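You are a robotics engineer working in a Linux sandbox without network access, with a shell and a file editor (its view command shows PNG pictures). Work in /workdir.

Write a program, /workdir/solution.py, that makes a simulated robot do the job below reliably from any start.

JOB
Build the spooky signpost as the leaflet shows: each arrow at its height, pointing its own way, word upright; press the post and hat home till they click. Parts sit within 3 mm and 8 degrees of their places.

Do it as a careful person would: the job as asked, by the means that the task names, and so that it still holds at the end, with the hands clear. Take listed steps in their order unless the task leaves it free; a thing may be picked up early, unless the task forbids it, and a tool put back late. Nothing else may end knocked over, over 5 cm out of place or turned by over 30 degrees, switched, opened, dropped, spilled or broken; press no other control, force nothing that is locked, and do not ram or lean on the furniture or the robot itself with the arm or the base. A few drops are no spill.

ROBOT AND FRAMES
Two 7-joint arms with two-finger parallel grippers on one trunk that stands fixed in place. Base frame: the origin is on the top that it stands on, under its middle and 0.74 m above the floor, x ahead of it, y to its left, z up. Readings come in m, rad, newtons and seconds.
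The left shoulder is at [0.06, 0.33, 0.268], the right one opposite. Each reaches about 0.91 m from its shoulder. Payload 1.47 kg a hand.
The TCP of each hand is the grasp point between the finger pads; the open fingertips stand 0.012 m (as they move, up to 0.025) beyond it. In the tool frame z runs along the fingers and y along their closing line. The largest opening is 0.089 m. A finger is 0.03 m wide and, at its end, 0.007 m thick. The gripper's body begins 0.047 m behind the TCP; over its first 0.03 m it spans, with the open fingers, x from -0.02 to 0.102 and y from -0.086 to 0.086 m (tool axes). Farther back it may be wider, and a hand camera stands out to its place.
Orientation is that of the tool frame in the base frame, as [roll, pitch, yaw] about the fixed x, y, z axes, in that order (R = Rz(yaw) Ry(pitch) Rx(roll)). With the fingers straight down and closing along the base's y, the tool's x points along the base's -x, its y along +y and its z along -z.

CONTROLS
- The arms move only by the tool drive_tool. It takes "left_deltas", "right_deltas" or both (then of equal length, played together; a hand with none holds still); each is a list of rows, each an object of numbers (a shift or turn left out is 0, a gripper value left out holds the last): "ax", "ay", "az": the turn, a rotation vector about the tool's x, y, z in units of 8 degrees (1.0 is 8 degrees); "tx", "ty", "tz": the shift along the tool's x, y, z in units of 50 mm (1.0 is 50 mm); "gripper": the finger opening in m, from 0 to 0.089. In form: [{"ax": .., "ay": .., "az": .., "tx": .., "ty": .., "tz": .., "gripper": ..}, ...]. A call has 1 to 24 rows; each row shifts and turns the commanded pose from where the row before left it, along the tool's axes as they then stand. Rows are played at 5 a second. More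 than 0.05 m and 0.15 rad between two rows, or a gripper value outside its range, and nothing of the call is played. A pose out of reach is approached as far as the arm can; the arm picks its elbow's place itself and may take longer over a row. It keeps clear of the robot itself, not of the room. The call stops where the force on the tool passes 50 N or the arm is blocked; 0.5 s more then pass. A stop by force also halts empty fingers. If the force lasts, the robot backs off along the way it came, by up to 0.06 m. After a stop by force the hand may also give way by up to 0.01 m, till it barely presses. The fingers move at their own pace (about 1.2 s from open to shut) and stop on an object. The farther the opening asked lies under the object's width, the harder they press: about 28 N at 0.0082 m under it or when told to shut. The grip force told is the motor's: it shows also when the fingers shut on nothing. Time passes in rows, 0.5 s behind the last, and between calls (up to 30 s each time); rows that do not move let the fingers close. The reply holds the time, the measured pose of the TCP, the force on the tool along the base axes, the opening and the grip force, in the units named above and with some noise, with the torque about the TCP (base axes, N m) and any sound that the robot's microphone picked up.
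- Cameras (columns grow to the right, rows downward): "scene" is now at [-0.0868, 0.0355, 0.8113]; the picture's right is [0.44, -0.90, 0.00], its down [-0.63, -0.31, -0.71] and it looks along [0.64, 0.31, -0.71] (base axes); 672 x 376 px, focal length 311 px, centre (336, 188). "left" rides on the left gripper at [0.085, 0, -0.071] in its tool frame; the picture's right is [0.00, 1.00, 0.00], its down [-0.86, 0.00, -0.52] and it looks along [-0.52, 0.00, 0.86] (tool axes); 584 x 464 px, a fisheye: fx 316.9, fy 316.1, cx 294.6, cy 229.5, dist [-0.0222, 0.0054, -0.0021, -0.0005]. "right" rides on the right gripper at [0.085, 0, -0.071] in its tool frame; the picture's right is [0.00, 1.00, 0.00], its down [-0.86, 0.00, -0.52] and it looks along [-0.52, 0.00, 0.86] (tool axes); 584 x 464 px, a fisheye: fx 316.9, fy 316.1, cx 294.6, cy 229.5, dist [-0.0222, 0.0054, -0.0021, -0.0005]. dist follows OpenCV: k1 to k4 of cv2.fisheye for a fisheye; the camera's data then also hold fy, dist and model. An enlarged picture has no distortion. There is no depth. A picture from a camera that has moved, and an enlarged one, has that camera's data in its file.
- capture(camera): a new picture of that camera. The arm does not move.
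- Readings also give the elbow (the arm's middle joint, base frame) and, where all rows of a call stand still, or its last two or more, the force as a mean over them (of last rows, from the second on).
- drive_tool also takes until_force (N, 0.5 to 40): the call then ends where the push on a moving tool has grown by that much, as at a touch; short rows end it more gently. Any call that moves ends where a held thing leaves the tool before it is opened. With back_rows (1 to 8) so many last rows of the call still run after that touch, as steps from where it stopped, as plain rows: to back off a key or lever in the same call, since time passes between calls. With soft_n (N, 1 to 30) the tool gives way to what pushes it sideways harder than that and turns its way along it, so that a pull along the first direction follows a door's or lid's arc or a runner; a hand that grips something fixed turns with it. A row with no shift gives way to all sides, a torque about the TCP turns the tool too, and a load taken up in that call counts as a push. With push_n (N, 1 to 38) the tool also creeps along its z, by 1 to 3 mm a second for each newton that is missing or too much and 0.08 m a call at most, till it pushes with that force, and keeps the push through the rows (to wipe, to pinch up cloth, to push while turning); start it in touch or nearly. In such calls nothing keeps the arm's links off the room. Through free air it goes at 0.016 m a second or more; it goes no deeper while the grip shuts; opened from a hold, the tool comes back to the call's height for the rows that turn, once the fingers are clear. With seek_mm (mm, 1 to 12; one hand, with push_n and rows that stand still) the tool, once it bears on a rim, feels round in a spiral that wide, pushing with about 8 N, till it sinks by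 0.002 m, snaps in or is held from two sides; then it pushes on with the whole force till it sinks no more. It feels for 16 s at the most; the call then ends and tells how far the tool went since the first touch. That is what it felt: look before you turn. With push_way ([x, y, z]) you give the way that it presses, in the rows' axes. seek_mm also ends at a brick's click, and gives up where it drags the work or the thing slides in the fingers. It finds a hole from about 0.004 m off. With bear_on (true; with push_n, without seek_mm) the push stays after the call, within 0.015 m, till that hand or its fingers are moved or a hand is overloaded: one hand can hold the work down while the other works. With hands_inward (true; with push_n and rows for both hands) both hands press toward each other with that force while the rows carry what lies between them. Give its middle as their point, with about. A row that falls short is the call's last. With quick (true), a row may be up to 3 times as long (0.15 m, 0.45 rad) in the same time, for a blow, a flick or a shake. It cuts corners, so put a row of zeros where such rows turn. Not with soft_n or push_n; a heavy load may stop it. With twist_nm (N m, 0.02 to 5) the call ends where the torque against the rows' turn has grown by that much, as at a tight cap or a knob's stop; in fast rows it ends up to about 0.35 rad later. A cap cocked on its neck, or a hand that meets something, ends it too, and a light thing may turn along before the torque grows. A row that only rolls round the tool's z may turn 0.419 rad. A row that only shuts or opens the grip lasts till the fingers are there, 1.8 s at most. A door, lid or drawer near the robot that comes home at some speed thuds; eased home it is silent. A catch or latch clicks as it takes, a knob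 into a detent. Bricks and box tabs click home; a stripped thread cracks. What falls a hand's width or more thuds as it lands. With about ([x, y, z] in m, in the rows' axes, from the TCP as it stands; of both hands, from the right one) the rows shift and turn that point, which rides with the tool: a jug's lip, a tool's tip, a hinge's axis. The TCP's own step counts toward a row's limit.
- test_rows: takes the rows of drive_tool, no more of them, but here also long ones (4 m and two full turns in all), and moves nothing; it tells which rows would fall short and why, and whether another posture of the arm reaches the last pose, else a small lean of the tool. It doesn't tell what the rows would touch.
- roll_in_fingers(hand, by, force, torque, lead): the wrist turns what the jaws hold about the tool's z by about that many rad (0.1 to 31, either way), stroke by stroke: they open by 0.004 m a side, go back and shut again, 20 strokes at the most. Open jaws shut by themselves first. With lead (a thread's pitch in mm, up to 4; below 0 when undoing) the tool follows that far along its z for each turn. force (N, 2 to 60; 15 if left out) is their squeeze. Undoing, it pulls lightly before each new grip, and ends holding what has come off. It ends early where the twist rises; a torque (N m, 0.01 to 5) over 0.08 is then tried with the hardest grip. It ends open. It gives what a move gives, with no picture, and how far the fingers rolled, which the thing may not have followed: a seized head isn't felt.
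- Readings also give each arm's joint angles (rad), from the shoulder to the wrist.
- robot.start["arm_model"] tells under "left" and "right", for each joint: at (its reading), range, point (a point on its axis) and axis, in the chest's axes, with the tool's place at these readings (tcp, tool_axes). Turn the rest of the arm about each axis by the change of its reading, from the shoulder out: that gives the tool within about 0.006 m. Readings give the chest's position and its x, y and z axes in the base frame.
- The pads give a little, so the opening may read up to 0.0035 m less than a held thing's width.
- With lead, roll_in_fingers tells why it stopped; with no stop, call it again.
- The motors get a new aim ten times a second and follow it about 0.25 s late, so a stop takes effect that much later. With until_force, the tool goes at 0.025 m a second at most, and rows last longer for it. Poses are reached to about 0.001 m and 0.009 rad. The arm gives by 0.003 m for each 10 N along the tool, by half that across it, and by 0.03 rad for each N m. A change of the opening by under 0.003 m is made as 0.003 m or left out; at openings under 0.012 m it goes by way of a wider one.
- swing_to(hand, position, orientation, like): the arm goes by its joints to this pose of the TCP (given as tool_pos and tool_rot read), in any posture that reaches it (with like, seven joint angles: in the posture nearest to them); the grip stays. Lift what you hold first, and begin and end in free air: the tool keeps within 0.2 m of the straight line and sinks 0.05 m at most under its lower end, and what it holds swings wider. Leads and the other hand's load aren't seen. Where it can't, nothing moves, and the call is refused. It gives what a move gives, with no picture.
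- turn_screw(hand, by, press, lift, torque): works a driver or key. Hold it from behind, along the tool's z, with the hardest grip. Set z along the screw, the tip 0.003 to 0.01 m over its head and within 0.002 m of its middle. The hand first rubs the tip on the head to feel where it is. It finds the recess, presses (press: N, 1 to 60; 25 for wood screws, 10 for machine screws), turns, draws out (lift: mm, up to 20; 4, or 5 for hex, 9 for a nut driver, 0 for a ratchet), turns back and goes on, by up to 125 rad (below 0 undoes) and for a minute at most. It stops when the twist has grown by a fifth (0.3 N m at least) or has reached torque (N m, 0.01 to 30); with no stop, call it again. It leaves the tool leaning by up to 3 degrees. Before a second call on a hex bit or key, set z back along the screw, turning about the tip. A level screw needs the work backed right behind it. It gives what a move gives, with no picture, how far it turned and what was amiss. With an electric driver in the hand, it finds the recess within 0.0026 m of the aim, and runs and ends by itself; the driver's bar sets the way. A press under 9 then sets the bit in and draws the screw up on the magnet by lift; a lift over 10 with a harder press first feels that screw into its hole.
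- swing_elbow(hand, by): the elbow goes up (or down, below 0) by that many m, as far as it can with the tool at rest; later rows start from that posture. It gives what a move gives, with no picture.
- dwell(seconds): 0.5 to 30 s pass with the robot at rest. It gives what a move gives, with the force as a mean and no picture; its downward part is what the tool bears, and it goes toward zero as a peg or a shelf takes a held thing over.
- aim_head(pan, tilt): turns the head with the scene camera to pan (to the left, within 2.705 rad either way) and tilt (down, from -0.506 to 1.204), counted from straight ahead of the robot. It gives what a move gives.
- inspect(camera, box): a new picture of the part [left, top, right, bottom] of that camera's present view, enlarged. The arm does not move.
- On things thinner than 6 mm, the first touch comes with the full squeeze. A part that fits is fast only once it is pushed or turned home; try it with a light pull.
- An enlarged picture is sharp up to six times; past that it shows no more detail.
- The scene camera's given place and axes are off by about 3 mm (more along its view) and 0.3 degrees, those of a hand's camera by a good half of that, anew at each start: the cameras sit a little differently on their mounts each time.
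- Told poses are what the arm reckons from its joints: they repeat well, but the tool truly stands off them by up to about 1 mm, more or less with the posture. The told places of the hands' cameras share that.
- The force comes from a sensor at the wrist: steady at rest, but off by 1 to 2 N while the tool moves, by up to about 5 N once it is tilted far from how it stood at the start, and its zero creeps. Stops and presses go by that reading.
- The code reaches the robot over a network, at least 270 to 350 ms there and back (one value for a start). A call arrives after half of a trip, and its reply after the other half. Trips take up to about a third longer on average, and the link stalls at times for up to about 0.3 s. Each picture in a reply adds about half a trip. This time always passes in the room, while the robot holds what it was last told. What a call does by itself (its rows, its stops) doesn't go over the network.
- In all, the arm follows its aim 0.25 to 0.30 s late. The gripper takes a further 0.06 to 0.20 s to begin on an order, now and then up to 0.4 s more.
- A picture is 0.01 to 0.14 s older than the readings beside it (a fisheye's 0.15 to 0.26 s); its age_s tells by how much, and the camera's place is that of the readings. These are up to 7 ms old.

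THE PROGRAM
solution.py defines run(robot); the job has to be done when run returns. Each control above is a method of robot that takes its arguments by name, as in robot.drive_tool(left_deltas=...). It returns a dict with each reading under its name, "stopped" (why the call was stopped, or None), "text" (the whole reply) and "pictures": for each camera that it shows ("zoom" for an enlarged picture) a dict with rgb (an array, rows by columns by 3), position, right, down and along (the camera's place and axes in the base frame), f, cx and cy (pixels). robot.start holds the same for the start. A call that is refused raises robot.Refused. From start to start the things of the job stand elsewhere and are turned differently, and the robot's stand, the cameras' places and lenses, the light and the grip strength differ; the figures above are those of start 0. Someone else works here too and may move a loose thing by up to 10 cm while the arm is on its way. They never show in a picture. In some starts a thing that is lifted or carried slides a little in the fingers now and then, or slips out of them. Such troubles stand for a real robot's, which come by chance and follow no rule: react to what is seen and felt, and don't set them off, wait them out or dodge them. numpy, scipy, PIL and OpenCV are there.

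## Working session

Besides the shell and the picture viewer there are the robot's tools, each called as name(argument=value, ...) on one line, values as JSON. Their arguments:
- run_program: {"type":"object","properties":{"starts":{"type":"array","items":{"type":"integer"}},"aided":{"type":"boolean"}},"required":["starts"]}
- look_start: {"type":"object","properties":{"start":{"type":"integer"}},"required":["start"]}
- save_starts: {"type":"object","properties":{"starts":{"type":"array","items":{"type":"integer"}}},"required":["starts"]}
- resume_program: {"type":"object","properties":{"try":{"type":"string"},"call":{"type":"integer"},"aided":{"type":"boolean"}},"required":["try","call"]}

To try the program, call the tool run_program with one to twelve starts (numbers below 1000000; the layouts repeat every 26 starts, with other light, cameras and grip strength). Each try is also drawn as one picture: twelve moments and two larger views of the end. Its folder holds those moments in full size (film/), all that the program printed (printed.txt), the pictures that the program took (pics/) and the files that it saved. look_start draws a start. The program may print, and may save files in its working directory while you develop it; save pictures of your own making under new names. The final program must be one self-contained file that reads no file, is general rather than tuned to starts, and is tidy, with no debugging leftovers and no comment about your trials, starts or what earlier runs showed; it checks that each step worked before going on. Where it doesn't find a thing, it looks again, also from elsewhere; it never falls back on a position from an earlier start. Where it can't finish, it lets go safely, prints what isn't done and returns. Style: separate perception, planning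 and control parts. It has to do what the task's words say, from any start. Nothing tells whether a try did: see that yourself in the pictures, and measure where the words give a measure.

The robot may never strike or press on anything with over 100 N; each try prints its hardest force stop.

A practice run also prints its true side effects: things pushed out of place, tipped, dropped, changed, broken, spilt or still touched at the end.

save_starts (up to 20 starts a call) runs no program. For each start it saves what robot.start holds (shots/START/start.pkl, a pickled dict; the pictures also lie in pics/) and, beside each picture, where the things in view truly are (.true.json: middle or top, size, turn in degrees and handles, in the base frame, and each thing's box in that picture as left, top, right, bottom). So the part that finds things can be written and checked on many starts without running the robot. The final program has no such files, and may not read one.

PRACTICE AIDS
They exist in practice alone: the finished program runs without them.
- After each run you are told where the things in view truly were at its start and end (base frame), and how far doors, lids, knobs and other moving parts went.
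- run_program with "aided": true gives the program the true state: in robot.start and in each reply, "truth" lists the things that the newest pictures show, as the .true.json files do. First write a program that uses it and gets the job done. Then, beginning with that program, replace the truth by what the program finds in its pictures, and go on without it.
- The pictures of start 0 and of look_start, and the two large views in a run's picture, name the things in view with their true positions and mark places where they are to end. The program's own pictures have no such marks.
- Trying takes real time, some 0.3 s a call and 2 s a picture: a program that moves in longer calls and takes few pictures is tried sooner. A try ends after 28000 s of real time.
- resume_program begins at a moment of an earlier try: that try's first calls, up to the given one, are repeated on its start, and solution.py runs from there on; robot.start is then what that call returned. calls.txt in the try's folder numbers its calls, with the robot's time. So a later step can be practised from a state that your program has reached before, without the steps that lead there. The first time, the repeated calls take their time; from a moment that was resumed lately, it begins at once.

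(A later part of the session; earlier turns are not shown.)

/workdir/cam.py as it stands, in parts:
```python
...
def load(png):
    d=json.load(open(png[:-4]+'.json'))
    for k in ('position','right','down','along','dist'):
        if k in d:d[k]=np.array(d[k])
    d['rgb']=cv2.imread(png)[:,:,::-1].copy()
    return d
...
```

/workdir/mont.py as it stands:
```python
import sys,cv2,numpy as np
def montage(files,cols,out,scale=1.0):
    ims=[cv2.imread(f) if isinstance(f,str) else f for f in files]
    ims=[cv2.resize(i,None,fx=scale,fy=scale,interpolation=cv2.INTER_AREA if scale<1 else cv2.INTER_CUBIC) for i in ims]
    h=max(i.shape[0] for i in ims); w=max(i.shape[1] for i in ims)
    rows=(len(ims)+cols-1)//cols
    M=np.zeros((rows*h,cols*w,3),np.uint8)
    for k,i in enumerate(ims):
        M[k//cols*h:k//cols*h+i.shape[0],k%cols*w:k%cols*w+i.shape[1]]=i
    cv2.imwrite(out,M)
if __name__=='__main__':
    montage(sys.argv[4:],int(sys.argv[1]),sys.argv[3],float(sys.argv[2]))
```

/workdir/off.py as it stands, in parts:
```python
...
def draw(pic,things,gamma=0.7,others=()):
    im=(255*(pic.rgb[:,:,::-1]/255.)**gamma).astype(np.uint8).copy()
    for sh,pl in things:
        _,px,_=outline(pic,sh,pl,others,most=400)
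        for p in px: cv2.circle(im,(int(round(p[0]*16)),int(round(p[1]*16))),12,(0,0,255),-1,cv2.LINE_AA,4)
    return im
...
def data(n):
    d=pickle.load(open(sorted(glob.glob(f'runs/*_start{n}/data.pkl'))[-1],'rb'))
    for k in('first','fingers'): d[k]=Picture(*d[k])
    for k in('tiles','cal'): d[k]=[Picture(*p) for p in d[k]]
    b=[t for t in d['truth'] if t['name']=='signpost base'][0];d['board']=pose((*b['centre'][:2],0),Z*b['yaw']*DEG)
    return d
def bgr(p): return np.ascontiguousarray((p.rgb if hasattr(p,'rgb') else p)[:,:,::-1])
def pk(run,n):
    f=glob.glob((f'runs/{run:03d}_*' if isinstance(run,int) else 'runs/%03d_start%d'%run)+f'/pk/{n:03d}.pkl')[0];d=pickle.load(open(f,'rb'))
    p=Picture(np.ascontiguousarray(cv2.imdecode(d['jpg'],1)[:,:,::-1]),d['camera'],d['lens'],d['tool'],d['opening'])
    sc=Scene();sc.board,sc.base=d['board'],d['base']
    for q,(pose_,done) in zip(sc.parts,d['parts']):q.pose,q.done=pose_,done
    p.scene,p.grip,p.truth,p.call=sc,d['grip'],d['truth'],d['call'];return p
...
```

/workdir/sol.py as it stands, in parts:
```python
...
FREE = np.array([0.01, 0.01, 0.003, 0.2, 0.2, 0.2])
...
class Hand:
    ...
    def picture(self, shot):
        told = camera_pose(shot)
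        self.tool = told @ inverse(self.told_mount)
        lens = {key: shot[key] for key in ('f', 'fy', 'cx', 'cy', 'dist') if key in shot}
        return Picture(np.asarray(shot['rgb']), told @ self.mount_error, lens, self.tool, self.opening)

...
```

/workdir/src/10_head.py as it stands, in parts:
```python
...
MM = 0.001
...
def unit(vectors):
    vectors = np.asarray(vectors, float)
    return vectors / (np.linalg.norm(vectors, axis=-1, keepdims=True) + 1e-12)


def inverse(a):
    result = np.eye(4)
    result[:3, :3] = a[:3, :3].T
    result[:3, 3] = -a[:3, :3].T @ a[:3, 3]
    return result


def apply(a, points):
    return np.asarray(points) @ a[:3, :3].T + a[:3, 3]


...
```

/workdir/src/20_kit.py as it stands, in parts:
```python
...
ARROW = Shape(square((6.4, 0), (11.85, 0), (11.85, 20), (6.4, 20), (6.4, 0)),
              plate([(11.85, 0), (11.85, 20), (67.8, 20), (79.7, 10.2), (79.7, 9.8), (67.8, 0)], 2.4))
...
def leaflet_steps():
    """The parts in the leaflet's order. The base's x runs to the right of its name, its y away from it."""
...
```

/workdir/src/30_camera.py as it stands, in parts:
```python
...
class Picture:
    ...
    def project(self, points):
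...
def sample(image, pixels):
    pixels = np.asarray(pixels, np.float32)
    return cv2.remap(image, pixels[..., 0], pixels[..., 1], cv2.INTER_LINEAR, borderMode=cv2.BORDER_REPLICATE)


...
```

View /workdir/v/a.png

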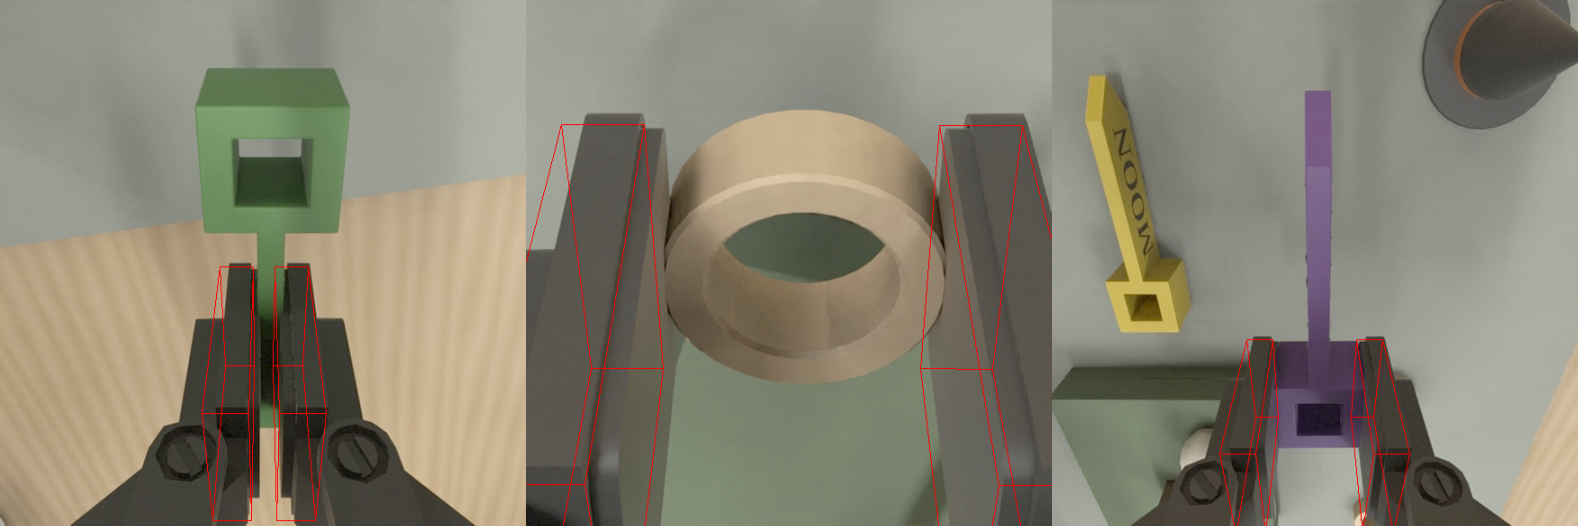

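```bash
cd /workdir && echo ---54; grep -v "picture #" runs/019_start54/log.txt | cut -c1-150 | sed -n '/green arrow/,$p' | head -14; grep "find green" runs/019_start54/log.txt | head -2;  echo ---56; grep -v "picture #" runs/019_start56/log.txt | cut -c1-170 | sed -n '/green arrow/,$p' | grep -v "give_way\|locate in\|plan_del\| find [^g]" | head -90
```

```text
---54
 202.5 c128 ===== green arrow
 207.2 c131 locate_loose 0.64 [400.  221.8   4.7] ypr[-25.2  -6.8   1.8] ERR[-0.7 -4.3  4.6] tilt 7.0/5.0 (1.1s)
 207.2 c131 choose_pick w5 open 21 tilt 4 cost 1.1 inpart [60.1  0.  22.2] ypr[  0.  10. 180.] (0.7s)
 214.0 c134 look_again False [401.2 222.6   2.6] ypr[-27.3 -10.1   1.8] ERR[-0.8 -4.2  4.4] tilt 10.3/5.0 (0.1s)
 214.0 c134 grasp raised Trouble('it is no longer where it was')
 219.1 c143   locate in note_signpost group 0.81 shift[0.2 0.9 0. ] turn -0.02
 219.1 c143 find green 0.85[432.1 213.   20. ] (0.8s)
 219.1 c143 find tan 0.89[400.  335.3  11. ] 0.89[518.7 164.8  11. ] 0.89[596.9 511.8  11. ] (0.7s)
 219.1 c143 find purple 0.85[731.9 423.1  16. ] (0.7s)
 219.1 c143 find orange 0.87[487.7 294.3  16. ] (0.7s)
 219.1 c143 find yellow 0.91[684.1 544.   16. ] (0.8s)
 219.1 c143 find black 0.87[794.2 373.3  32. ] (0.6s)
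 230.4 c145 locate_loose 0.76 [401.6 222.4   3.8] ypr[-25.2  -8.    1.5] ERR[ 0.6 -3.6  4.4] tilt 8.1/5.0 (0.2s)
 230.4 c145 choose_pick w5 open 21 tilt 2 cost 0.9 inpart [48.1  0.  22.2] ypr[  0.  10. 180.] (0.2s)
  21.8 c14 find green 0.85[432.2 212.5  18.7] (1.0s)
 219.1 c143 find green 0.85[432.1 213.   20. ] (0.8s)
---56
 252.7 c165 ===== green arrow
 260.3 c169 locate_loose 0.78 [370.7 239.8   5.1] ypr[ 19.9 -11.1   3. ] ERR[0.4 2.  3.4] tilt 11.4/10.0 (0.3s)
 260.3 c169 choose_pick w5 open 21 tilt 3 cost 1.1 inpart [60.1  0.  22.2] ypr[  0.  10. 180.] (0.8s)
 265.6 c172 look_again False [370.4 239.1   3.8] ypr[ 20.  -11.2   3.4] ERR[0.  1.3 2.2] tilt 11.7/10.0 (0.1s)
 265.6 c172 grasp raised Trouble('it is no longer where it was')
 270.6 c181 find green 0.82[401.6 250.   21.5] (0.8s)
 283.5 c183 locate_loose 0.72 [370.1 237.6   5.3] ypr[ 18.  -10.8   5.5] ERR[ 0.3 -1.6  3.4] tilt 12.1/10.0 (0.3s)
 283.5 c183 choose_pick w5 open 21 tilt 5 cost 0.8 inpart [36.1  0.  22.2] ypr[180. -10. 180.] (0.2s)
 287.7 c185 look_again False [370.6 239.4   3.2] ypr[ 15.1 -14.6   6.1] ERR[ 0.1 -1.7  3.4] tilt 15.8/10.0 (0.1s)
 287.7 c185 grasp raised Trouble('it is no longer where it was')
 294.8 c195 find green 0.82[401.4 250.1  21.5] (0.8s)
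 307.9 c197 locate_loose 0.73 [370.1 237.4   5.4] ypr[ 18.1 -10.7   5.5] ERR[ 0.3 -1.7  3.5] tilt 12.0/10.0 (0.3s)
 307.9 c197 choose_pick w5 open 21 tilt 5 cost 0.8 inpart [36.1  0.  22.2] ypr[180. -10. 180.] (0.2s)
 312.2 c199 look_again False [370.5 239.2   3.4] ypr[ 15.4 -14.3   6.1] ERR[ 0.1 -1.8  3.4] tilt 15.5/10.0 (0.1s)
 312.2 c199 grasp raised Trouble('it is no longer where it was')
 319.3 c209 find green 0.82[401.5 250.2  21.5] (0.9s)
 333.6 c212 locate_loose 0.71 [370.1 237.7   5.3] ypr[ 18.  -10.8   5.5] ERR[ 0.4 -1.5  3.5] tilt 12.1/10.0 (0.3s)
 333.6 c212 choose_pick w5 open 21 tilt 5 cost 0.8 inpart [36.1  0.  22.2] ypr[180. -10. 180.] (0.2s)
 339.2 c215 look_again False [370.7 239.5   3.2] ypr[ 14.9 -15.    6.2] ERR[ 0.1 -1.8  3.6] tilt 16.2/10.0 (0.1s)
 339.2 c215 grasp raised Trouble('it is no longer where it was')
 346.5 c225 find green 0.82[400.2 249.5  18.7] (0.9s)
 359.9 c227 locate_loose 0.92 [369.1 238.7   3.1] ypr[19.1 -9.6  4.8] ERR[-0.6  0.3  0.6] tilt 10.7/10.0 (0.3s)
 359.9 c227 choose_pick w5 open 21 tilt 5 cost 1.1 inpart [60.1  0.  22.2] ypr[  0.  10. 180.] (0.3s)
 364.4 c229 look_again True [369.3 238.6   3.3] ypr[ 18.9 -10.    4.8] ERR[-0.4  0.1  0.9] tilt 11.1/10.0 (0.1s)
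 364.4 c229 choose_pick w5 open 21 tilt 5 cost 1.1 inpart [60.1  0.  22.2] ypr[  0.  10. 180.] (0.3s)
 379.8 c238   drive 1 {} pos [422.2 254.5  35.6] F [ 1.3  0.3 -0.5] w 5.3  
 379.8 c238 grasp None (8.1s)
 383.0 c241 locate_held 0.78 change [ 2.2 -0.3 -0.6] ypr[-0.5  0.3  0.2] ERR[0.1 0.8 0.6] tilt 10.8/10.0 (0.2s)
 395.1 c247 locate_held 0.75 change [0. 0. 0.] ypr[-0.  0. -0.] ERR[-2.4 -0.2 -0.2] tilt 0.2/1.0 (0.1s)
 395.1 c248 look_at_mouth True post ERR[-0.8  1.5 -0.1] tilt 0.2/0.0 (0.1s)
 416.0 c262   drive 3 {'until_force': 2.3} pos [484.6 392.9 206.4] F [ 1.2 -1.  -0.8] w 5.3 STOP the force on the tool changed by as much as was as 
 443.4 c281 lower True at [-1.3 -1.5  0.1] slide 0 (0.1s)
 444.7 c282   drive 1 {} pos [484.1 392.4  95.1] F [ 1.5  0.5 -0.3] w 14.1  
 444.7 c282 fit True (0.9s)
 450.7 c287 look_at_seat [ 0.  -0.1 -0.2] ypr[0.5 0.7 1. ]ERR[-0.9 -0.2 -0.7] tilt 1.2/1.0 (0.4s)
 450.7 c287 check True (0.4s)
 450.7 c287 ===== first ring
 459.0 c291 locate_loose 0.99 [462.3 486.4   6. ] ypr[ 0.  -0.1  0.2] ERR[-0.7  0.3  0. ] tilt 0.2/0.0 (0.1s)
 459.0 c291 choose_pick w27 open 43 tilt 0 cost 1.0 inpart [ 0.   0.  27.3] ypr[180.   0. 180.] (1.3s)
 462.6 c293 look_again True [462.3 486.    6.3] ypr[ 0.  -0.1  0. ] ERR[-0.7  0.   0.3] tilt 0.1/0.0 (0.2s)
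 462.6 c293 choose_pick w27 open 43 tilt 0 cost 1.0 inpart [ 0.   0.  27.3] ypr[180.   0. 180.] (0.7s)
 476.1 c300   drive 1 {} pos [462.  486.2  33.4] F [ 1.2  0.1 -0.2] w 26.2  
 476.1 c300 grasp None (2.9s)
 479.4 c303 locate_held 0.92 change [-1.   0.8 -0.8] ypr[ 0.  -0.3 -0. ] ERR[-1.3  0.7 -0.4] tilt 0.3/0.0 (0.3s)
 486.9 c307 locate_held 0.95 change [-0. -0.  0.] ypr[-0.  0. -0.] ERR[-1.8  0.8 -0.8] tilt 0.2/0.0 (0.2s)
 486.9 c308 look_at_mouth True post ERR[-1.2  0.8 -0.1] tilt 0.2/0.0 (0.2s)
 514.8 c326 lower True at [-0.1 -0.8 34.4] slide 35 (0.0s)
 516.2 c327 fit True (1.2s)
 522.6 c332 look_at_seat [0.2 0.1 0.2] ypr[ 0.  -1.6 -0.3]ERR[-1.2  0.1  0.1] tilt 1.7/2.0 (0.4s)
 522.6 c332 check True (0.4s)
 522.6 c332 ===== purple arrow
 530.0 c336 locate_loose 0.90 [701.3 404.5   6. ] ypr[-122.4   -0.    -0.1] ERR[-1.9 -0.1  0. ] tilt 0.1/0.0 (0.1s)
 530.0 c336 choose_pick w24 open 40 tilt 0 cost 0.4 inpart [ 0.   0.  26.3] ypr[180.   0. 180.] (0.2s)
 540.5 c341 look_again True [702.1 404.4   5.7] ypr[-123.    -0.2    0.1] ERR[-1.4 -0.  -0.2] tilt 0.2/0.0 (0.1s)
 540.5 c341 choose_pick w5 open 21 tilt 0 cost 1.3 inpart [46.   0.  26.1] ypr[180.   0. 180.] (0.2s)
 554.7 c349   drive 1 {} pos [676.9 366.   31.6] F [ 0.9  0.3 -0.2] w 4.9  
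 554.7 c349 grasp None (1.0s)
 557.8 c352 locate_held 0.90 change [-1.   0.9 -0. ] ypr[-0.5  0.1 -0.2] ERR[-0.3  0.6  0.3] tilt 0.3/0.0 (0.1s)
 561.8 c353   drive 13 {} pos [611.1 379.2 233.8] F [ 1.5  0.5 -0.6] w 0.0 STOP the held thing left the tool; the commanded pose i HEARD thud
 561.8 c353 fit raised Slipped('it slipped out of the fingers')
 576.0 c362 look_at_seat None (1.5s)
 576.0 c362 check False (1.5s)
 595.8 c373 locate_loose 0.95 [640.1 420.3   6. ] ypr[-96.5  -0.   -0. ] ERR[-0.7  0.6 -0. ] tilt 0.0/0.0 (0.1s)
 595.8 c373 choose_pick w5 open 21 tilt 0 cost 1.3 inpart [46.   0.  26.1] ypr[180.   0. 180.] (0.8s)
 603.2 c376 look_again False [640.  420.5   5.8] ypr[-96.4  -0.2  -0.1] ERR[-0.7  0.8 -0.1] tilt 0.2/0.0 (0.1s)
 603.2 c376 grasp raised Trouble('it is no longer where it was')
 624.6 c389 locate_loose 0.95 [640.1 420.5   6. ] ypr[-96.5   0.1  -0. ] ERR[-0.7  0.8 -0. ] tilt 0.1/0.0 (0.1s)
 624.6 c389 choose_pick w5 open 21 tilt 0 cost 1.3 inpart [46.   0.  26.1] ypr[180.   0. 180.] (1.0s)
 632.3 c392 look_again True [640.2 420.3   6.4] ypr[-96.4  -0.1  -0.3] ERR[-0.5  0.6  0.5] tilt 0.3/0.0 (0.1s)
 632.3 c392 choose_pick w5 open 21 tilt 0 cost 1.3 inpart [46.   0.  26.1] ypr[180.   0. 180.] (0.4s)
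 647.8 c401   drive 1 {} pos [635.2 374.7  33.1] F [1.  0.3 0. ] w 4.9  
 647.8 c401 grasp None (7.7s)
 651.1 c404 locate_held 0.90 change [-0.6  1.  -0.6] ypr[ 0.1 -0.  -0.1] ERR[0.  0.6 0.2] tilt 0.4/0.0 (0.1s)
 657.8 c408 locate_held 0.88 change [ 0.  0. -0.] ypr[-0.   0.  -0.1] ERR[-0.3  1.   0.1] tilt 0.1/0.0 (0.1s)
 657.8 c409 look_at_mouth True post ERR[-1.   0.6 -0.1] tilt 0.2/0.0 (0.1s)
 691.0 c430 lower True at [ 0.8  0.6 -0.3] slide 0 (0.1s)
 692.4 c431   drive 1 {} pos [558.4 399.1 128.8] F [ 1.5  0.2 -0.7] w 14.1  
 692.4 c431 fit True (0.8s)
 699.8 c436 look_at_seat [-0.3  0.2  0.2] ypr[-0.   1.6  0.7]ERR[-1.4  0.1  0.1] tilt 1.9/2.0 (0.4s)
 699.8 c436 check True (0.4s)
 699.8 c436 ===== second ring
 708.8 c441 locate_loose 0.99 [460.3 341.6   6.1] ypr[-0.   0.  -0.4] ERR[-0.7  0.7  0.1] tilt 0.4/0.0 (0.1s)
 708.8 c441 choose_pick w27 open 43 tilt 0 cost 0.9 inpart [ 0.   0.  26.1] ypr[180.   0. 180.] (0.5s)
 722.2 c446 look_again True [459.5 341.6   6.1] ypr[ 0.  -0.3  0. ] ERR[-1.5  0.6  0.1] tilt 0.3/0.0 (0.1s)
 722.2 c446 choose_pick w27 open 43 tilt 0 cost 0.9 inpart [ 0.   0.  26.1] ypr[180.   0. 180.] (0.4s)
 739.6 c456   drive 1 {} pos [459.3 341.3  32.6] F [ 1.4  0.3 -0.1] w 26.2  
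 739.6 c456 grasp None (2.1s)
 742.7 c459 locate_held 0.92 change [-0.9  0.8 -0.3] ypr[0.  0.2 0.4] ERR[-1.2  0.4  0.3] tilt 0.1/0.0 (0.2s)
 758.0 c465 locate_held 0.90 change [ 0.1  0.  -0.1] ypr[-0.  -0.   0.1] ERR[-0.6  1.1  0.1] tilt 0.2/0.0 (0.2s)
 758.0 c466 look_at_mouth True post ERR[-0.8  1.  -0.1] tilt 0.2/0.0 (0.2s)
```

```bash
cd /workdir && grep -v "picture #" runs/019_start56/log.txt | cut -c1-170 | sed -n '/third ring/,$p' | head -16; grep picture runs/019_start54/log.txt | awk '$2=="c131"||$2=="c134"||$2=="c145"{printf "%s ", $4}'; grep picture runs/019_start56/log.txt | awk '$2=="c169"||$2=="c172"||$2=="c376"||$2=="c183"{printf "%s ", $4}'
```

```text
 870.5 c539 ===== third ring
 880.0 c544 locate_loose 0.98 [720.2 332.9   3.8] ypr[ 1.7 12.8 13.6] ERR[-0.7 -0.3 -0.5] tilt 18.5/18.0 (0.3s)
 880.0 c544 choose_pick w27 open 43 tilt 9 cost 1.0 inpart [-3.9  0.  26.9] ypr[180.  10. 180.] (0.4s)
 884.5 c546 look_again True [720.3 333.6   4.2] ypr[ 1.6 12.5 13.4] ERR[-0.6  0.5 -0.1] tilt 18.2/18.0 (0.2s)
 884.5 c546 choose_pick w27 open 43 tilt 8 cost 0.9 inpart [-3.7  0.  25.8] ypr[180.  10. 180.] (0.4s)
 899.0 c554   drive 1 {} pos [723.7 330.3  30.2] F [1.5 0.  0.2] w 25.1  
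 899.0 c554 grasp None (1.7s)
 902.0 c557 locate_held 0.86 change [0.5 0.7 0.2] ypr[-0.   0.1 -0.4] ERR[-0.7  0.8 -0.1] tilt 18.2/18.0 (0.2s)
 902.0 c557 plan_delivery final True slide 5 tilt 10 (0.1s)
 904.8 c558   drive 13 {} pos [716.4 326.1 196.9] F [1.4 0.2 0.3] w 17.5 STOP the held thing left the tool; the commanded pose i HEARD thud
 904.8 c558 fit raised Slipped('it slipped out of the fingers')
 910.7 c561   locate in look_at_signpost group 0.74 shift[ 0.1 -1.  -0. ] turn 0.28
 910.7 c562   locate in look_at_seat 0.23 [526.1 432.1 151.9] ypr[42.7  1.1 -0.1] ERR[-1.9  0.2 29.9] tilt 1.1/0.0
 910.7 c562   locate in look_at_seat 0.27 [522.4 433.3 157.3] ypr[42.7 -1.3  1.1] ERR[-5.6  1.1 35.3] tilt 1.7/0.0
 920.0 c567   locate in look_at_signpost group 0.73 shift[-0.2  0.9  0. ] turn -0.32
 920.0 c568   locate in look_at_seat 0.19 [525.9 433.1 152.4] ypr[42.4  0.9  0.6] ERR[-2.   1.2 30.4] tilt 1.1/0.0
#29 #30 #38 #31 #32 #40 #96 
```

```bash
cd /workdir && python - <<'E'
from off import *
ims=[]
for R,n in (((19,54),29),((19,54),30),((19,56),31),((19,56),32),((19,56),40),((19,56),96)):
    p=pk(R,n);q=pk(R,n+1)
    k=4 if n==96 else 2
    pl=(q if n in(29,31,40) else p).scene.parts[k].pose
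    if pl is None: pl=p.scene.parts[k].pose
    ims.append(draw(p,[(ARROW,pl)],0.7))
montage(ims,3,'v/a.png',0.9)
E
```

```text
(no output)
```

View /workdir/v/a.png

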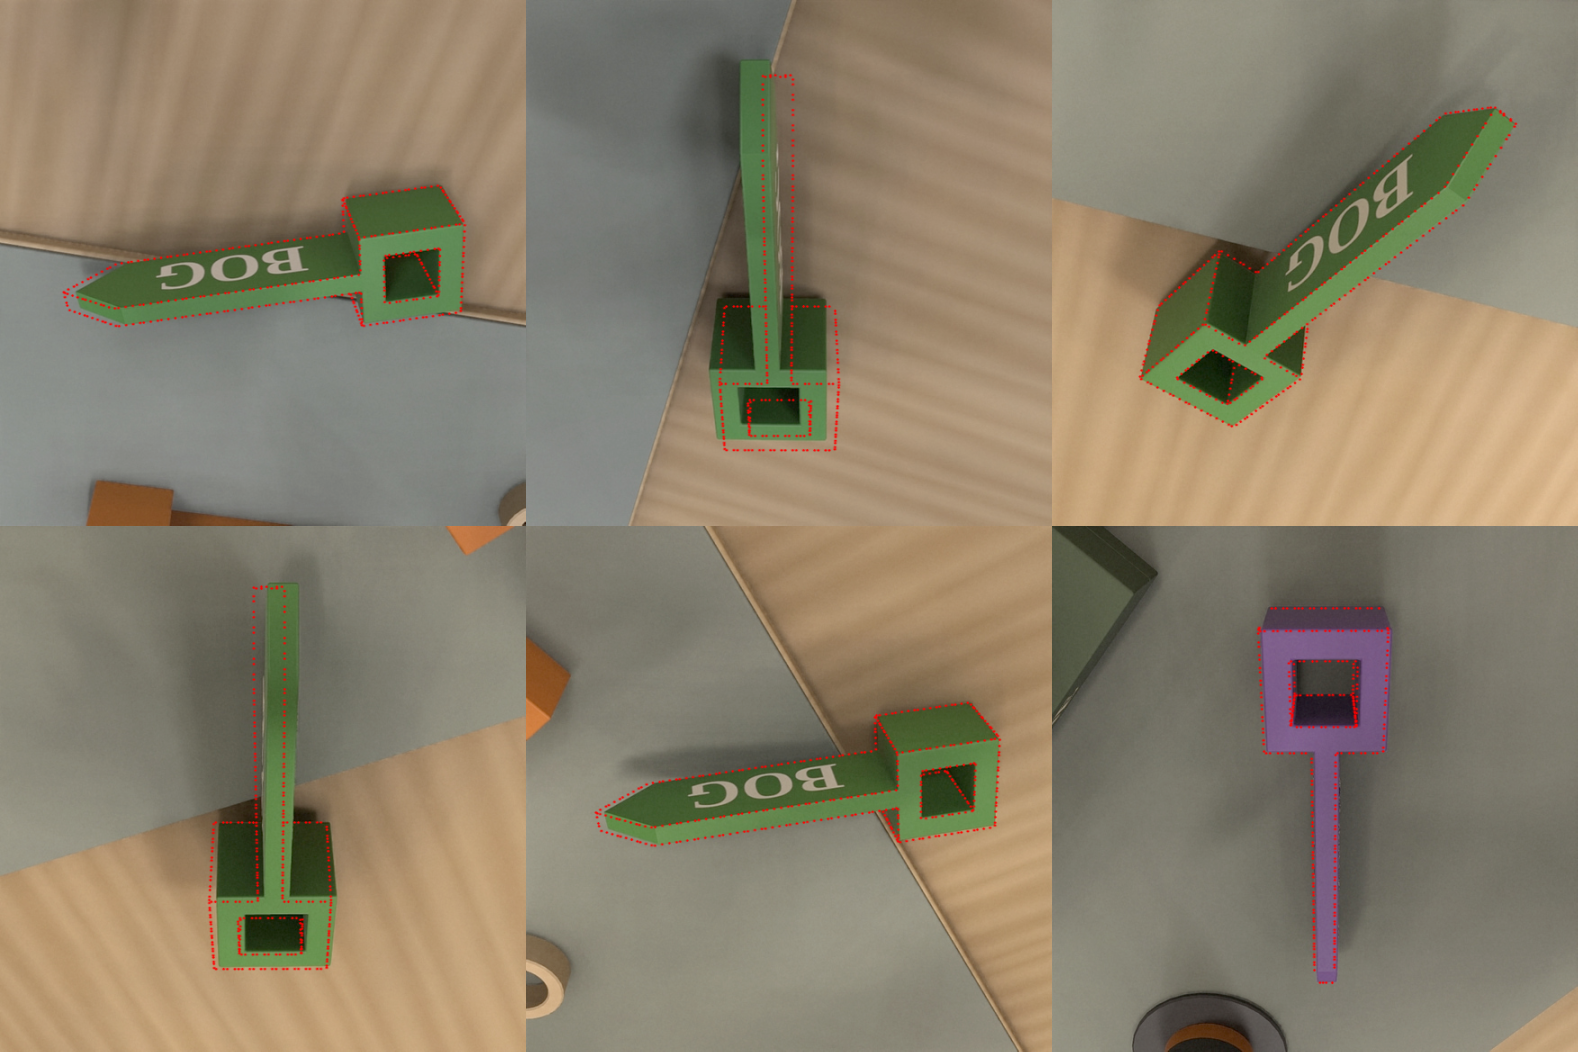

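```bash
cd /workdir && for s in 53 54 56; do echo == $s; grep -v "picture #" runs/019_start$s/log.txt | sed -n '/===== post/,/===== pumpkin/p' | grep "give_way\|went since\|lower\|HEARD\|look_at_seat \[\|locate_held" | sed 's/"left joints allow a turn[^"]*", //' | cut -c1-125; done
```

```text
== 53
  89.5 c47 locate_held 0.70 change [-0.3 -0.6 -0.1] ypr[-0. -0. -0.] ERR[-1.1 -1.6 -0. ] tilt 0.4/0.0 (0.4s)
  93.5 c50 locate_held 0.79 change [-0.2 -0.1 -0.1] ypr[-0.   0.1 -0. ] ERR[-0.3 -1.   0.1] tilt 0.2/0.0 (0.1s)
 104.0 c58 give_way at [ 0.   0.4 14.1] F [-0.1 -0.3  0. ] (0.0s)
 107.0 c60 give_way at [ 0.   0.1 10.2] F [-0.2 -0.1 -0.2] (0.0s)
 110.1 c62 give_way at [0.1 0.2 6.2] F [ 0.  -0.2  0.1] (0.0s)
 113.1 c64 give_way at [0.2 0.3 1.5] F [ 0.1 -0.3  0. ] (0.0s)
 115.6 c66 give_way at [0.2 0.3 1. ] F [ 0.2 -0.2  2. ] (0.0s)
 118.0 c68 give_way at [0.4 0.3 1. ] F [ 0.  -0.1  2.8] (0.0s)
 121.5 c71 give_way at [ 0.9 -0.   0.9] F [-1.  -0.6  8. ] (0.0s)
 125.0 c74 give_way at [ 1.2 -0.1  1.1] F [-1.4  0.1 11.3] (0.0s)
 128.5 c77 give_way at [1.7 0.6 0.7] F [-1.5  0.4 15.3] (0.0s)
 131.9 c80 give_way at [2.5 0.3 0.6] F [-1.8  0.7 18. ] (0.0s)
 132.9 c81   drive 1 {} pos [502.7 346.1 178. ] F [-1.2  0.5 15.1] w 12.0  HEARD snap
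 135.4 c83 give_way at [ 1.7  0.5 -3.2] F [-1.3  0.8 15.7] (0.0s)
 136.8 c84 lower True at [ 1.3  0.2 -3.2] slide 0 (0.1s)
 142.6 c89 look_at_seat [1.1 0.  0.1] ypr[-0.  -0.6  0. ]ERR[-1.4 -1.9  0.1] tilt 0.6/0.0 (0.3s)
== 54
  88.3 c46 locate_held 0.83 change [ 0.9 -0.9 -2.7] ypr[-0.2  0.7  0. ] ERR[ 0.6 -0.6 -1.7] tilt 0.7/1.0 (0.3s)
  92.5 c49 locate_held 0.78 change [0.1 0.  0. ] ypr[-0.1 -0.1  0. ] ERR[ 0.9 -1.1 -0.8] tilt 0.4/1.0 (0.1s)
 100.4 c55 give_way at [ 0.1  0.2 14.1] F [ 0.1 -0.2  0.5] (0.0s)
 104.5 c58 give_way at [-0.1  0.  10.6] F [0.9 0.5 1.9] (0.0s)
 107.5 c60 give_way at [ 0.1 -0.2  6.3] F [0.  0.1 0.6] (0.0s)
 110.5 c62 give_way at [ 0.4 -0.2  2.2] F [ 0.2 -0.1  0.5] (0.0s)
 112.9 c64 give_way at [0.3 0.  0.4] F [0.1 0.  1.2] (0.0s)
 115.3 c66 give_way at [ 1.  -0.1  0.2] F [-0.7  0.   5.4] (0.0s)
 118.8 c69 give_way at [1.6 0.4 0. ] F [-1.  -0.2  7.9] (0.0s)
 122.3 c72 give_way at [ 1.7  0.7 -0.1] F [-1.4 -0.1 10.7] (0.0s)
 125.8 c75 give_way at [ 2.1  0.8 -0.2] F [-1.6  0.1 14.7] (0.0s)
 129.2 c78 give_way at [ 3.   1.  -0.4] F [-1.5  0.8 17. ] (0.0s)
 132.7 c81 give_way at [ 3.4  1.9 -2.4] F [-1.1  1.2 17.4] (0.0s)
 133.7 c82   drive 1 {} pos [565.  409.4 178.4] F [-1.9  0.5 17.2] w 12.0  HEARD snap
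 136.2 c84 give_way at [ 2.8  2.1 -5.3] F [-1.6  1.1 17.3] (0.0s)
 137.6 c85 lower True at [ 2.4  2.  -5.4] slide 0 (0.1s)
 143.5 c90 look_at_seat [ 0.6 -0.   0.3] ypr[-0.6 -0.4  0.1]ERR[-0.1 -2.1  0.3] tilt 0.4/0.0 (0.3s)
== 56
  85.2 c44 locate_held 0.88 change [-1.7  0.  -0.5] ypr[ 0.2  0.3 -0.3] ERR[-1.3  0.2 -0.2] tilt 0.4/0.0 (0.1s)
  89.1 c47 locate_held 0.86 change [0.1 0.1 0. ] ypr[-0. -0.  0.] ERR[-1.1  0.5 -0.9] tilt 0.0/0.0 (0.1s)
  97.5 c53 give_way at [-0.  -0.2 14.8] F [ 0.  -0.1 -0.2] (0.0s)
 100.6 c55 give_way at [ 0.8 -0.2 11.1] F [ 0.3 -0.9  2.3] (0.0s)
 103.7 c57 give_way at [-0.1 -0.   6.7] F [ 0.2  0.  -0.1] (0.0s)
 106.8 c59 give_way at [-0.  -0.1  2.1] F [0.1 0.3 0. ] (0.0s)
 109.3 c61 give_way at [ 0.2 -0.1  0.5] F [0.1 0.1 1.4] (0.0s)
 111.9 c63 give_way at [ 0.8 -0.   0.4] F [-0.8  0.   5.4] (0.0s)
 115.5 c66 give_way at [ 0.6 -0.1  0.2] F [-1.   0.1  8.3] (0.0s)
 119.0 c69 give_way at [1.  0.4 0.2] F [-1.4 -0.5 11.4] (0.0s)
 122.6 c72 give_way at [ 2.  -0.4 -0.2] F [-1.3 -0.8 15.3] (0.0s)
 126.1 c75 give_way at [ 1.8 -0.2 -2. ] F [-1.  -1.2 15.6] (0.0s)
 129.7 c78 give_way at [ 1.6 -0.4 -5.1] F [-0.7 -1.2 15.6] (0.0s)
 133.3 c81 give_way at [ 1.5 -0.9 -7.2] F [-0.5 -1.  15.5] (0.0s)
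 136.9 c84 give_way at [ 1.5 -0.8 -9.5] F [-0.6 -1.1 15.4] (0.0s)
 140.5 c87 give_way at [  2.   -0.7 -12.3] F [-0.7 -1.1 15.3] (0.0s)
 143.1 c89 give_way at [  1.6  -1.1 -14.8] F [-0.6 -0.8 15.5] (0.0s)
 145.6 c91 give_way at [  1.9  -1.4 -16.9] F [-0.6 -0.8 15.6] (0.0s)
 149.1 c94 give_way at [  1.4  -1.5 -19.6] F [-0.7 -0.8 15.7] (0.0s)
 151.7 c96 give_way at [  1.6  -1.2 -21.5] F [-0.5 -0.8 15.4] (0.0s)
 155.4 c99 give_way at [  1.5  -1.4 -24.5] F [-0.2 -1.  15. ] (0.0s)
 157.9 c101 give_way at [  1.   -1.4 -28.4] F [-0.3  0.2 13.7] (0.0s)
 160.4 c103 give_way at [  1.5  -1.2 -29.7] F [-0.3 -0.2 15.4] (0.0s)
 162.9 c105 give_way at [  1.1  -1.4 -32.4] F [-0.1 -0.5 14.4] (0.0s)
 165.4 c107 give_way at [  1.7  -1.5 -34.8] F [-0.2 -0.2 15.2] (0.0s)
 168.0 c109 give_way at [  2.   -1.7 -35.8] F [-0.9  0.  17.4] (0.0s)
 169.1 c110   drive 1 {} pos [527.5 433.1 144.9] F [-3.6 -0.9 21.3] w 12.2  HEARD snap
 171.8 c112 give_way at [  1.5  -1.2 -37. ] F [-3.1 -0.7 21.4] (0.0s)
 173.2 c113 lower True at [  1.1  -1.1 -37. ] slide 0 (0.2s)
 181.2 c119 look_at_seat [ 0.3  0.3 -0.1] ypr[-0.4 -0.1  0.1]ERR[-0.3  0.9 -0.1] tilt 0.2/0.0 (0.3s)
```

```bash
cd /workdir
cat > t_f.py <<'E'
from off import *
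def finger_offset(picture):
    ys, zs = np.meshgrid(np.arange(-300, 301) * 0.1 * MM, np.arange(-15, 20) * MM)
    faces = picture.project(apply(picture.tool, np.stack([np.full_like(ys, 16 * MM), ys, zs], -1)))
    slopes = np.tanh(sample(picture.slopes()[0], faces).mean(2) / 8)
    mirrored = sum(np.convolve(row, row)[540:661] for row in slopes)
    return (np.argmin(mirrored) - 60) * 0.05 * MM
for s in (53,54,55,56):
    L=open(f'runs/019_start{s}/log.txt').read().split('\n');out=[]
    for a,b in zip(L,L[1:]):
        if 'locate_held' in b:
            n=int(a.split('#')[1].split()[0]);out.append(finger_offset(pk((19,s),n))*1000)
    print(s,np.array(out))
for n in (26,27,28,29,30,31,32,33,42,43,48,50):
    d=data(n);print(n,d['fingers'].opening,finger_offset(d['fingers'])*1000,end='; ')
E
python t_f.py
```

```text
53 [-0.35 -0.3  -0.5   0.05 -0.45 -0.5  -0.3 ]
54 [-0.9  -0.85 -0.85 -0.85]
55 [1.2  1.2  1.2  1.25 1.25 1.2  1.25 1.25 1.25 1.2  1.15 1.25 1.2  1.2  1.2  1.05 1.05 1.25 1.25 1.15 1.25]
56 [0.95 0.95 0.9  0.95 0.9  0.95 0.95 0.95 0.95 0.95 0.9  0.9  0.9  0.95 0.9  0.9  0.95]
26 0.0888 0.35000000000000003; 27 0.0888 2.6000000000000005; 28 0.0887 -0.1; 29 0.0888 -1.1; 30 0.0887 2.5; 31 0.0887 -0.25; 32 0.0889 0.5; 33 0.0889 0.0; 42 0.0888 1.4500000000000002; 43 0.0888 2.2500000000000004; 48 0.0888 0.0; 50 0.0888 -2.2; 
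```

```bash
cd /workdir && cat > t_w.py <<'E'
from off import *
def face(picture,place):
    side=np.sign(apply(inverse(place),picture.eye)[1])
    xs,zs=np.meshgrid(42-side*np.arange(-30,30,0.25),np.arange(20,0,-0.25))
    pts=apply(place,np.stack([xs,np.full_like(xs,side*2.4),zs],-1)*MM)
    return sample(picture.rgb,picture.project(pts)), abs(unit(picture.eye-pts[40,120])@place[:3,1])
ims=[]
for run in (17,18,(19,55),(19,56),(19,53),(19,54)):
    d=glob.glob(f'runs/{run:03d}_*' if isinstance(run,int) else 'runs/%03d_start%d'%run)[0]
    L=open(d+'/log.txt').read().split('\n');k=None
    names=[p.name for p in leaflet_steps()]
    for a,b in zip(L,L[1:]):
        if '=====' in a: k=names.index(a.split('===== ')[1].strip())
        if 'locate_loose' in b and k in(2,4,6,8) and '#' in a:
            n=int(a.split('#')[1].split()[0]);p=pk(run,n);pl=pk(run,n+1).scene.parts[k].pose
            if pl is None: continue
            im,c=face(p,pl);im=bgr(im).copy();cv2.putText(im,'%.2f'%c,(0,12),0,.4,(0,0,255));ims.append((k,im))
ims.sort(key=lambda a:a[0])
montage([i for k,i in ims],6,'v/a.png',1)
E
python t_w.py
```

```text
(no output)
```

View /workdir/v/a.png

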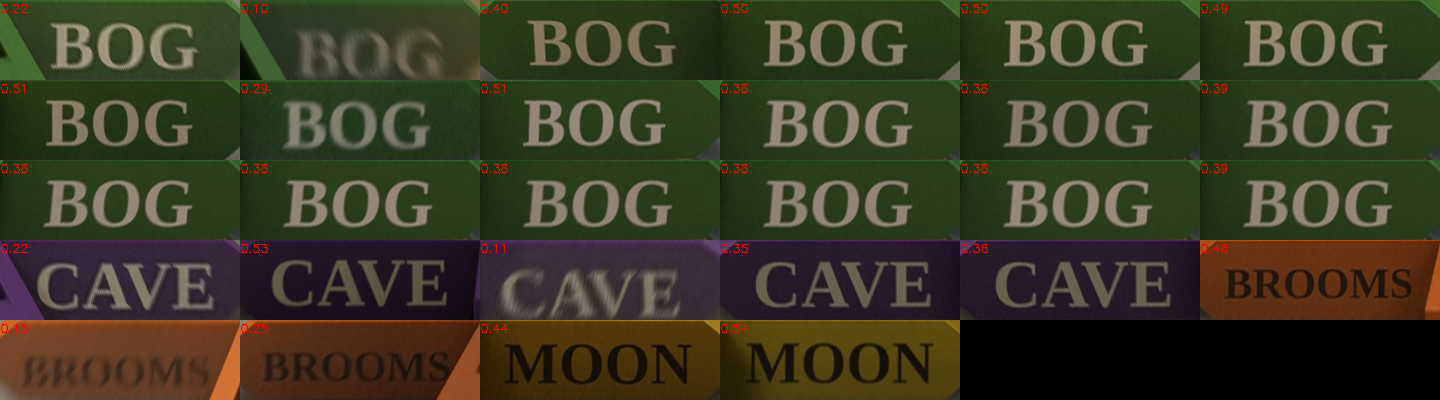

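```bash
cd /workdir && cat > t_w2.py <<'E'
exec(open('t_w.py').read().replace("im=bgr(im).copy();cv2.putText(im,'%.2f'%c,(0,12),0,.4,(0,0,255));ims.append((k,im))","ims.append((k,im,c))").split('ims.sort')[0])
pickle.dump(ims,open('/tmp/words.pkl','wb'))
E
python t_w2.py; cat > t_w3.py <<'E'
from off import *
ims=pickle.load(open('/tmp/words.pkl','rb'));ims.sort(key=lambda a:a[0])
W={2:('BOG',36,11.5,1),4:('CAVE',44,11.5,1),6:('BROOMS',47,8,-1),8:('MOON',46.5,10.5,-1)}
def tmpl(word,w,h,font,th):
    im=np.zeros((120,600),np.uint8);cv2.putText(im,word,(10,95),font,3,255,th,cv2.LINE_AA)
    x,y,a,b=cv2.boundingRect(im)
    return cv2.GaussianBlur(np.pad(cv2.resize(im[y:y+b,x:x+a],(int(w*4),int(h*4)),interpolation=cv2.INTER_AREA),4).astype(np.float32),(0,0),2)
print(cv2.__version__)
for font in (cv2.FONT_HERSHEY_SIMPLEX,cv2.FONT_HERSHEY_COMPLEX,cv2.FONT_HERSHEY_TRIPLEX):
  for th in (3,6):
    print(font,th)
    last=None
    for k,im,c in ims:
        if k==2 and c>0.3 and last==2: continue
        last=k
        word,w,h,pol=W[k];t=tmpl(word,w,h,font,th)*pol
        g=cv2.GaussianBlur(np.log(im.astype(np.float32)+5).mean(2),(0,0),1.5)
        a,b=[cv2.matchTemplate(g,np.ascontiguousarray(tt),cv2.TM_CCOEFF_NORMED).max() for tt in(t,t[::-1,::-1])]
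        print('%s%.1f %.2f/%.2f'%(word[:2],c,a,b),end='  ')
    print()
montage([cv2.cvtColor(tmpl(*W[k][:3],f,6).astype(np.uint8),cv2.COLOR_GRAY2BGR) for f in (0,3,4) for k in W],4,'v/a.png',1)
E
python t_w3.py
```

```text
4.12.0
0 3
BO0.2 0.70/0.60  BO0.1 0.54/0.49  BO0.3 0.70/0.58  CA0.2 0.79/0.49  CA0.5 0.77/0.46  CA0.1 0.74/0.42  CA0.4 0.78/0.47  CA0.4 0.78/0.46  BR0.5 0.66/0.41  BR0.1 0.57/0.38  BR0.3 0.49/0.35  MO0.4 0.60/0.42  MO0.5 0.60/0.43  
0 6
BO0.2 0.75/0.64  BO0.1 0.60/0.54  BO0.3 0.75/0.63  CA0.2 0.81/0.49  CA0.5 0.79/0.46  CA0.1 0.76/0.42  CA0.4 0.80/0.47  CA0.4 0.80/0.47  BR0.5 0.68/0.44  BR0.1 0.60/0.41  BR0.3 0.53/0.38  MO0.4 0.66/0.46  MO0.5 0.66/0.47  
3 3
BO0.2 0.81/0.63  BO0.1 0.68/0.54  BO0.3 0.80/0.61  CA0.2 0.81/0.44  CA0.5 0.78/0.42  CA0.1 0.77/0.40  CA0.4 0.79/0.43  CA0.4 0.79/0.43  BR0.5 0.66/0.45  BR0.1 0.60/0.42  BR0.3 0.55/0.38  MO0.4 0.81/0.54  MO0.5 0.81/0.55  
3 6
BO0.2 0.80/0.64  BO0.1 0.68/0.56  BO0.3 0.79/0.62  CA0.2 0.82/0.46  CA0.5 0.79/0.45  CA0.1 0.78/0.43  CA0.4 0.80/0.45  CA0.4 0.80/0.46  BR0.5 0.65/0.47  BR0.1 0.60/0.45  BR0.3 0.55/0.40  MO0.4 0.80/0.56  MO0.5 0.80/0.57  
4 3
BO0.2 0.83/0.63  BO0.1 0.73/0.57  BO0.3 0.82/0.61  CA0.2 0.79/0.38  CA0.5 0.77/0.37  CA0.1 0.78/0.36  CA0.4 0.78/0.36  CA0.4 0.78/0.37  BR0.5 0.68/0.41  BR0.1 0.64/0.41  BR0.3 0.56/0.37  MO0.4 0.83/0.53  MO0.5 0.83/0.55  
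4 6
BO0.2 0.81/0.63  BO0.1 0.71/0.57  BO0.3 0.81/0.62  CA0.2 0.81/0.41  CA0.5 0.78/0.40  CA0.1 0.78/0.39  CA0.4 0.80/0.40  CA0.4 0.79/0.41  BR0.5 0.67/0.44  BR0.1 0.63/0.44  BR0.3 0.56/0.38  MO0.4 0.80/0.55  MO0.5 0.80/0.56  
```

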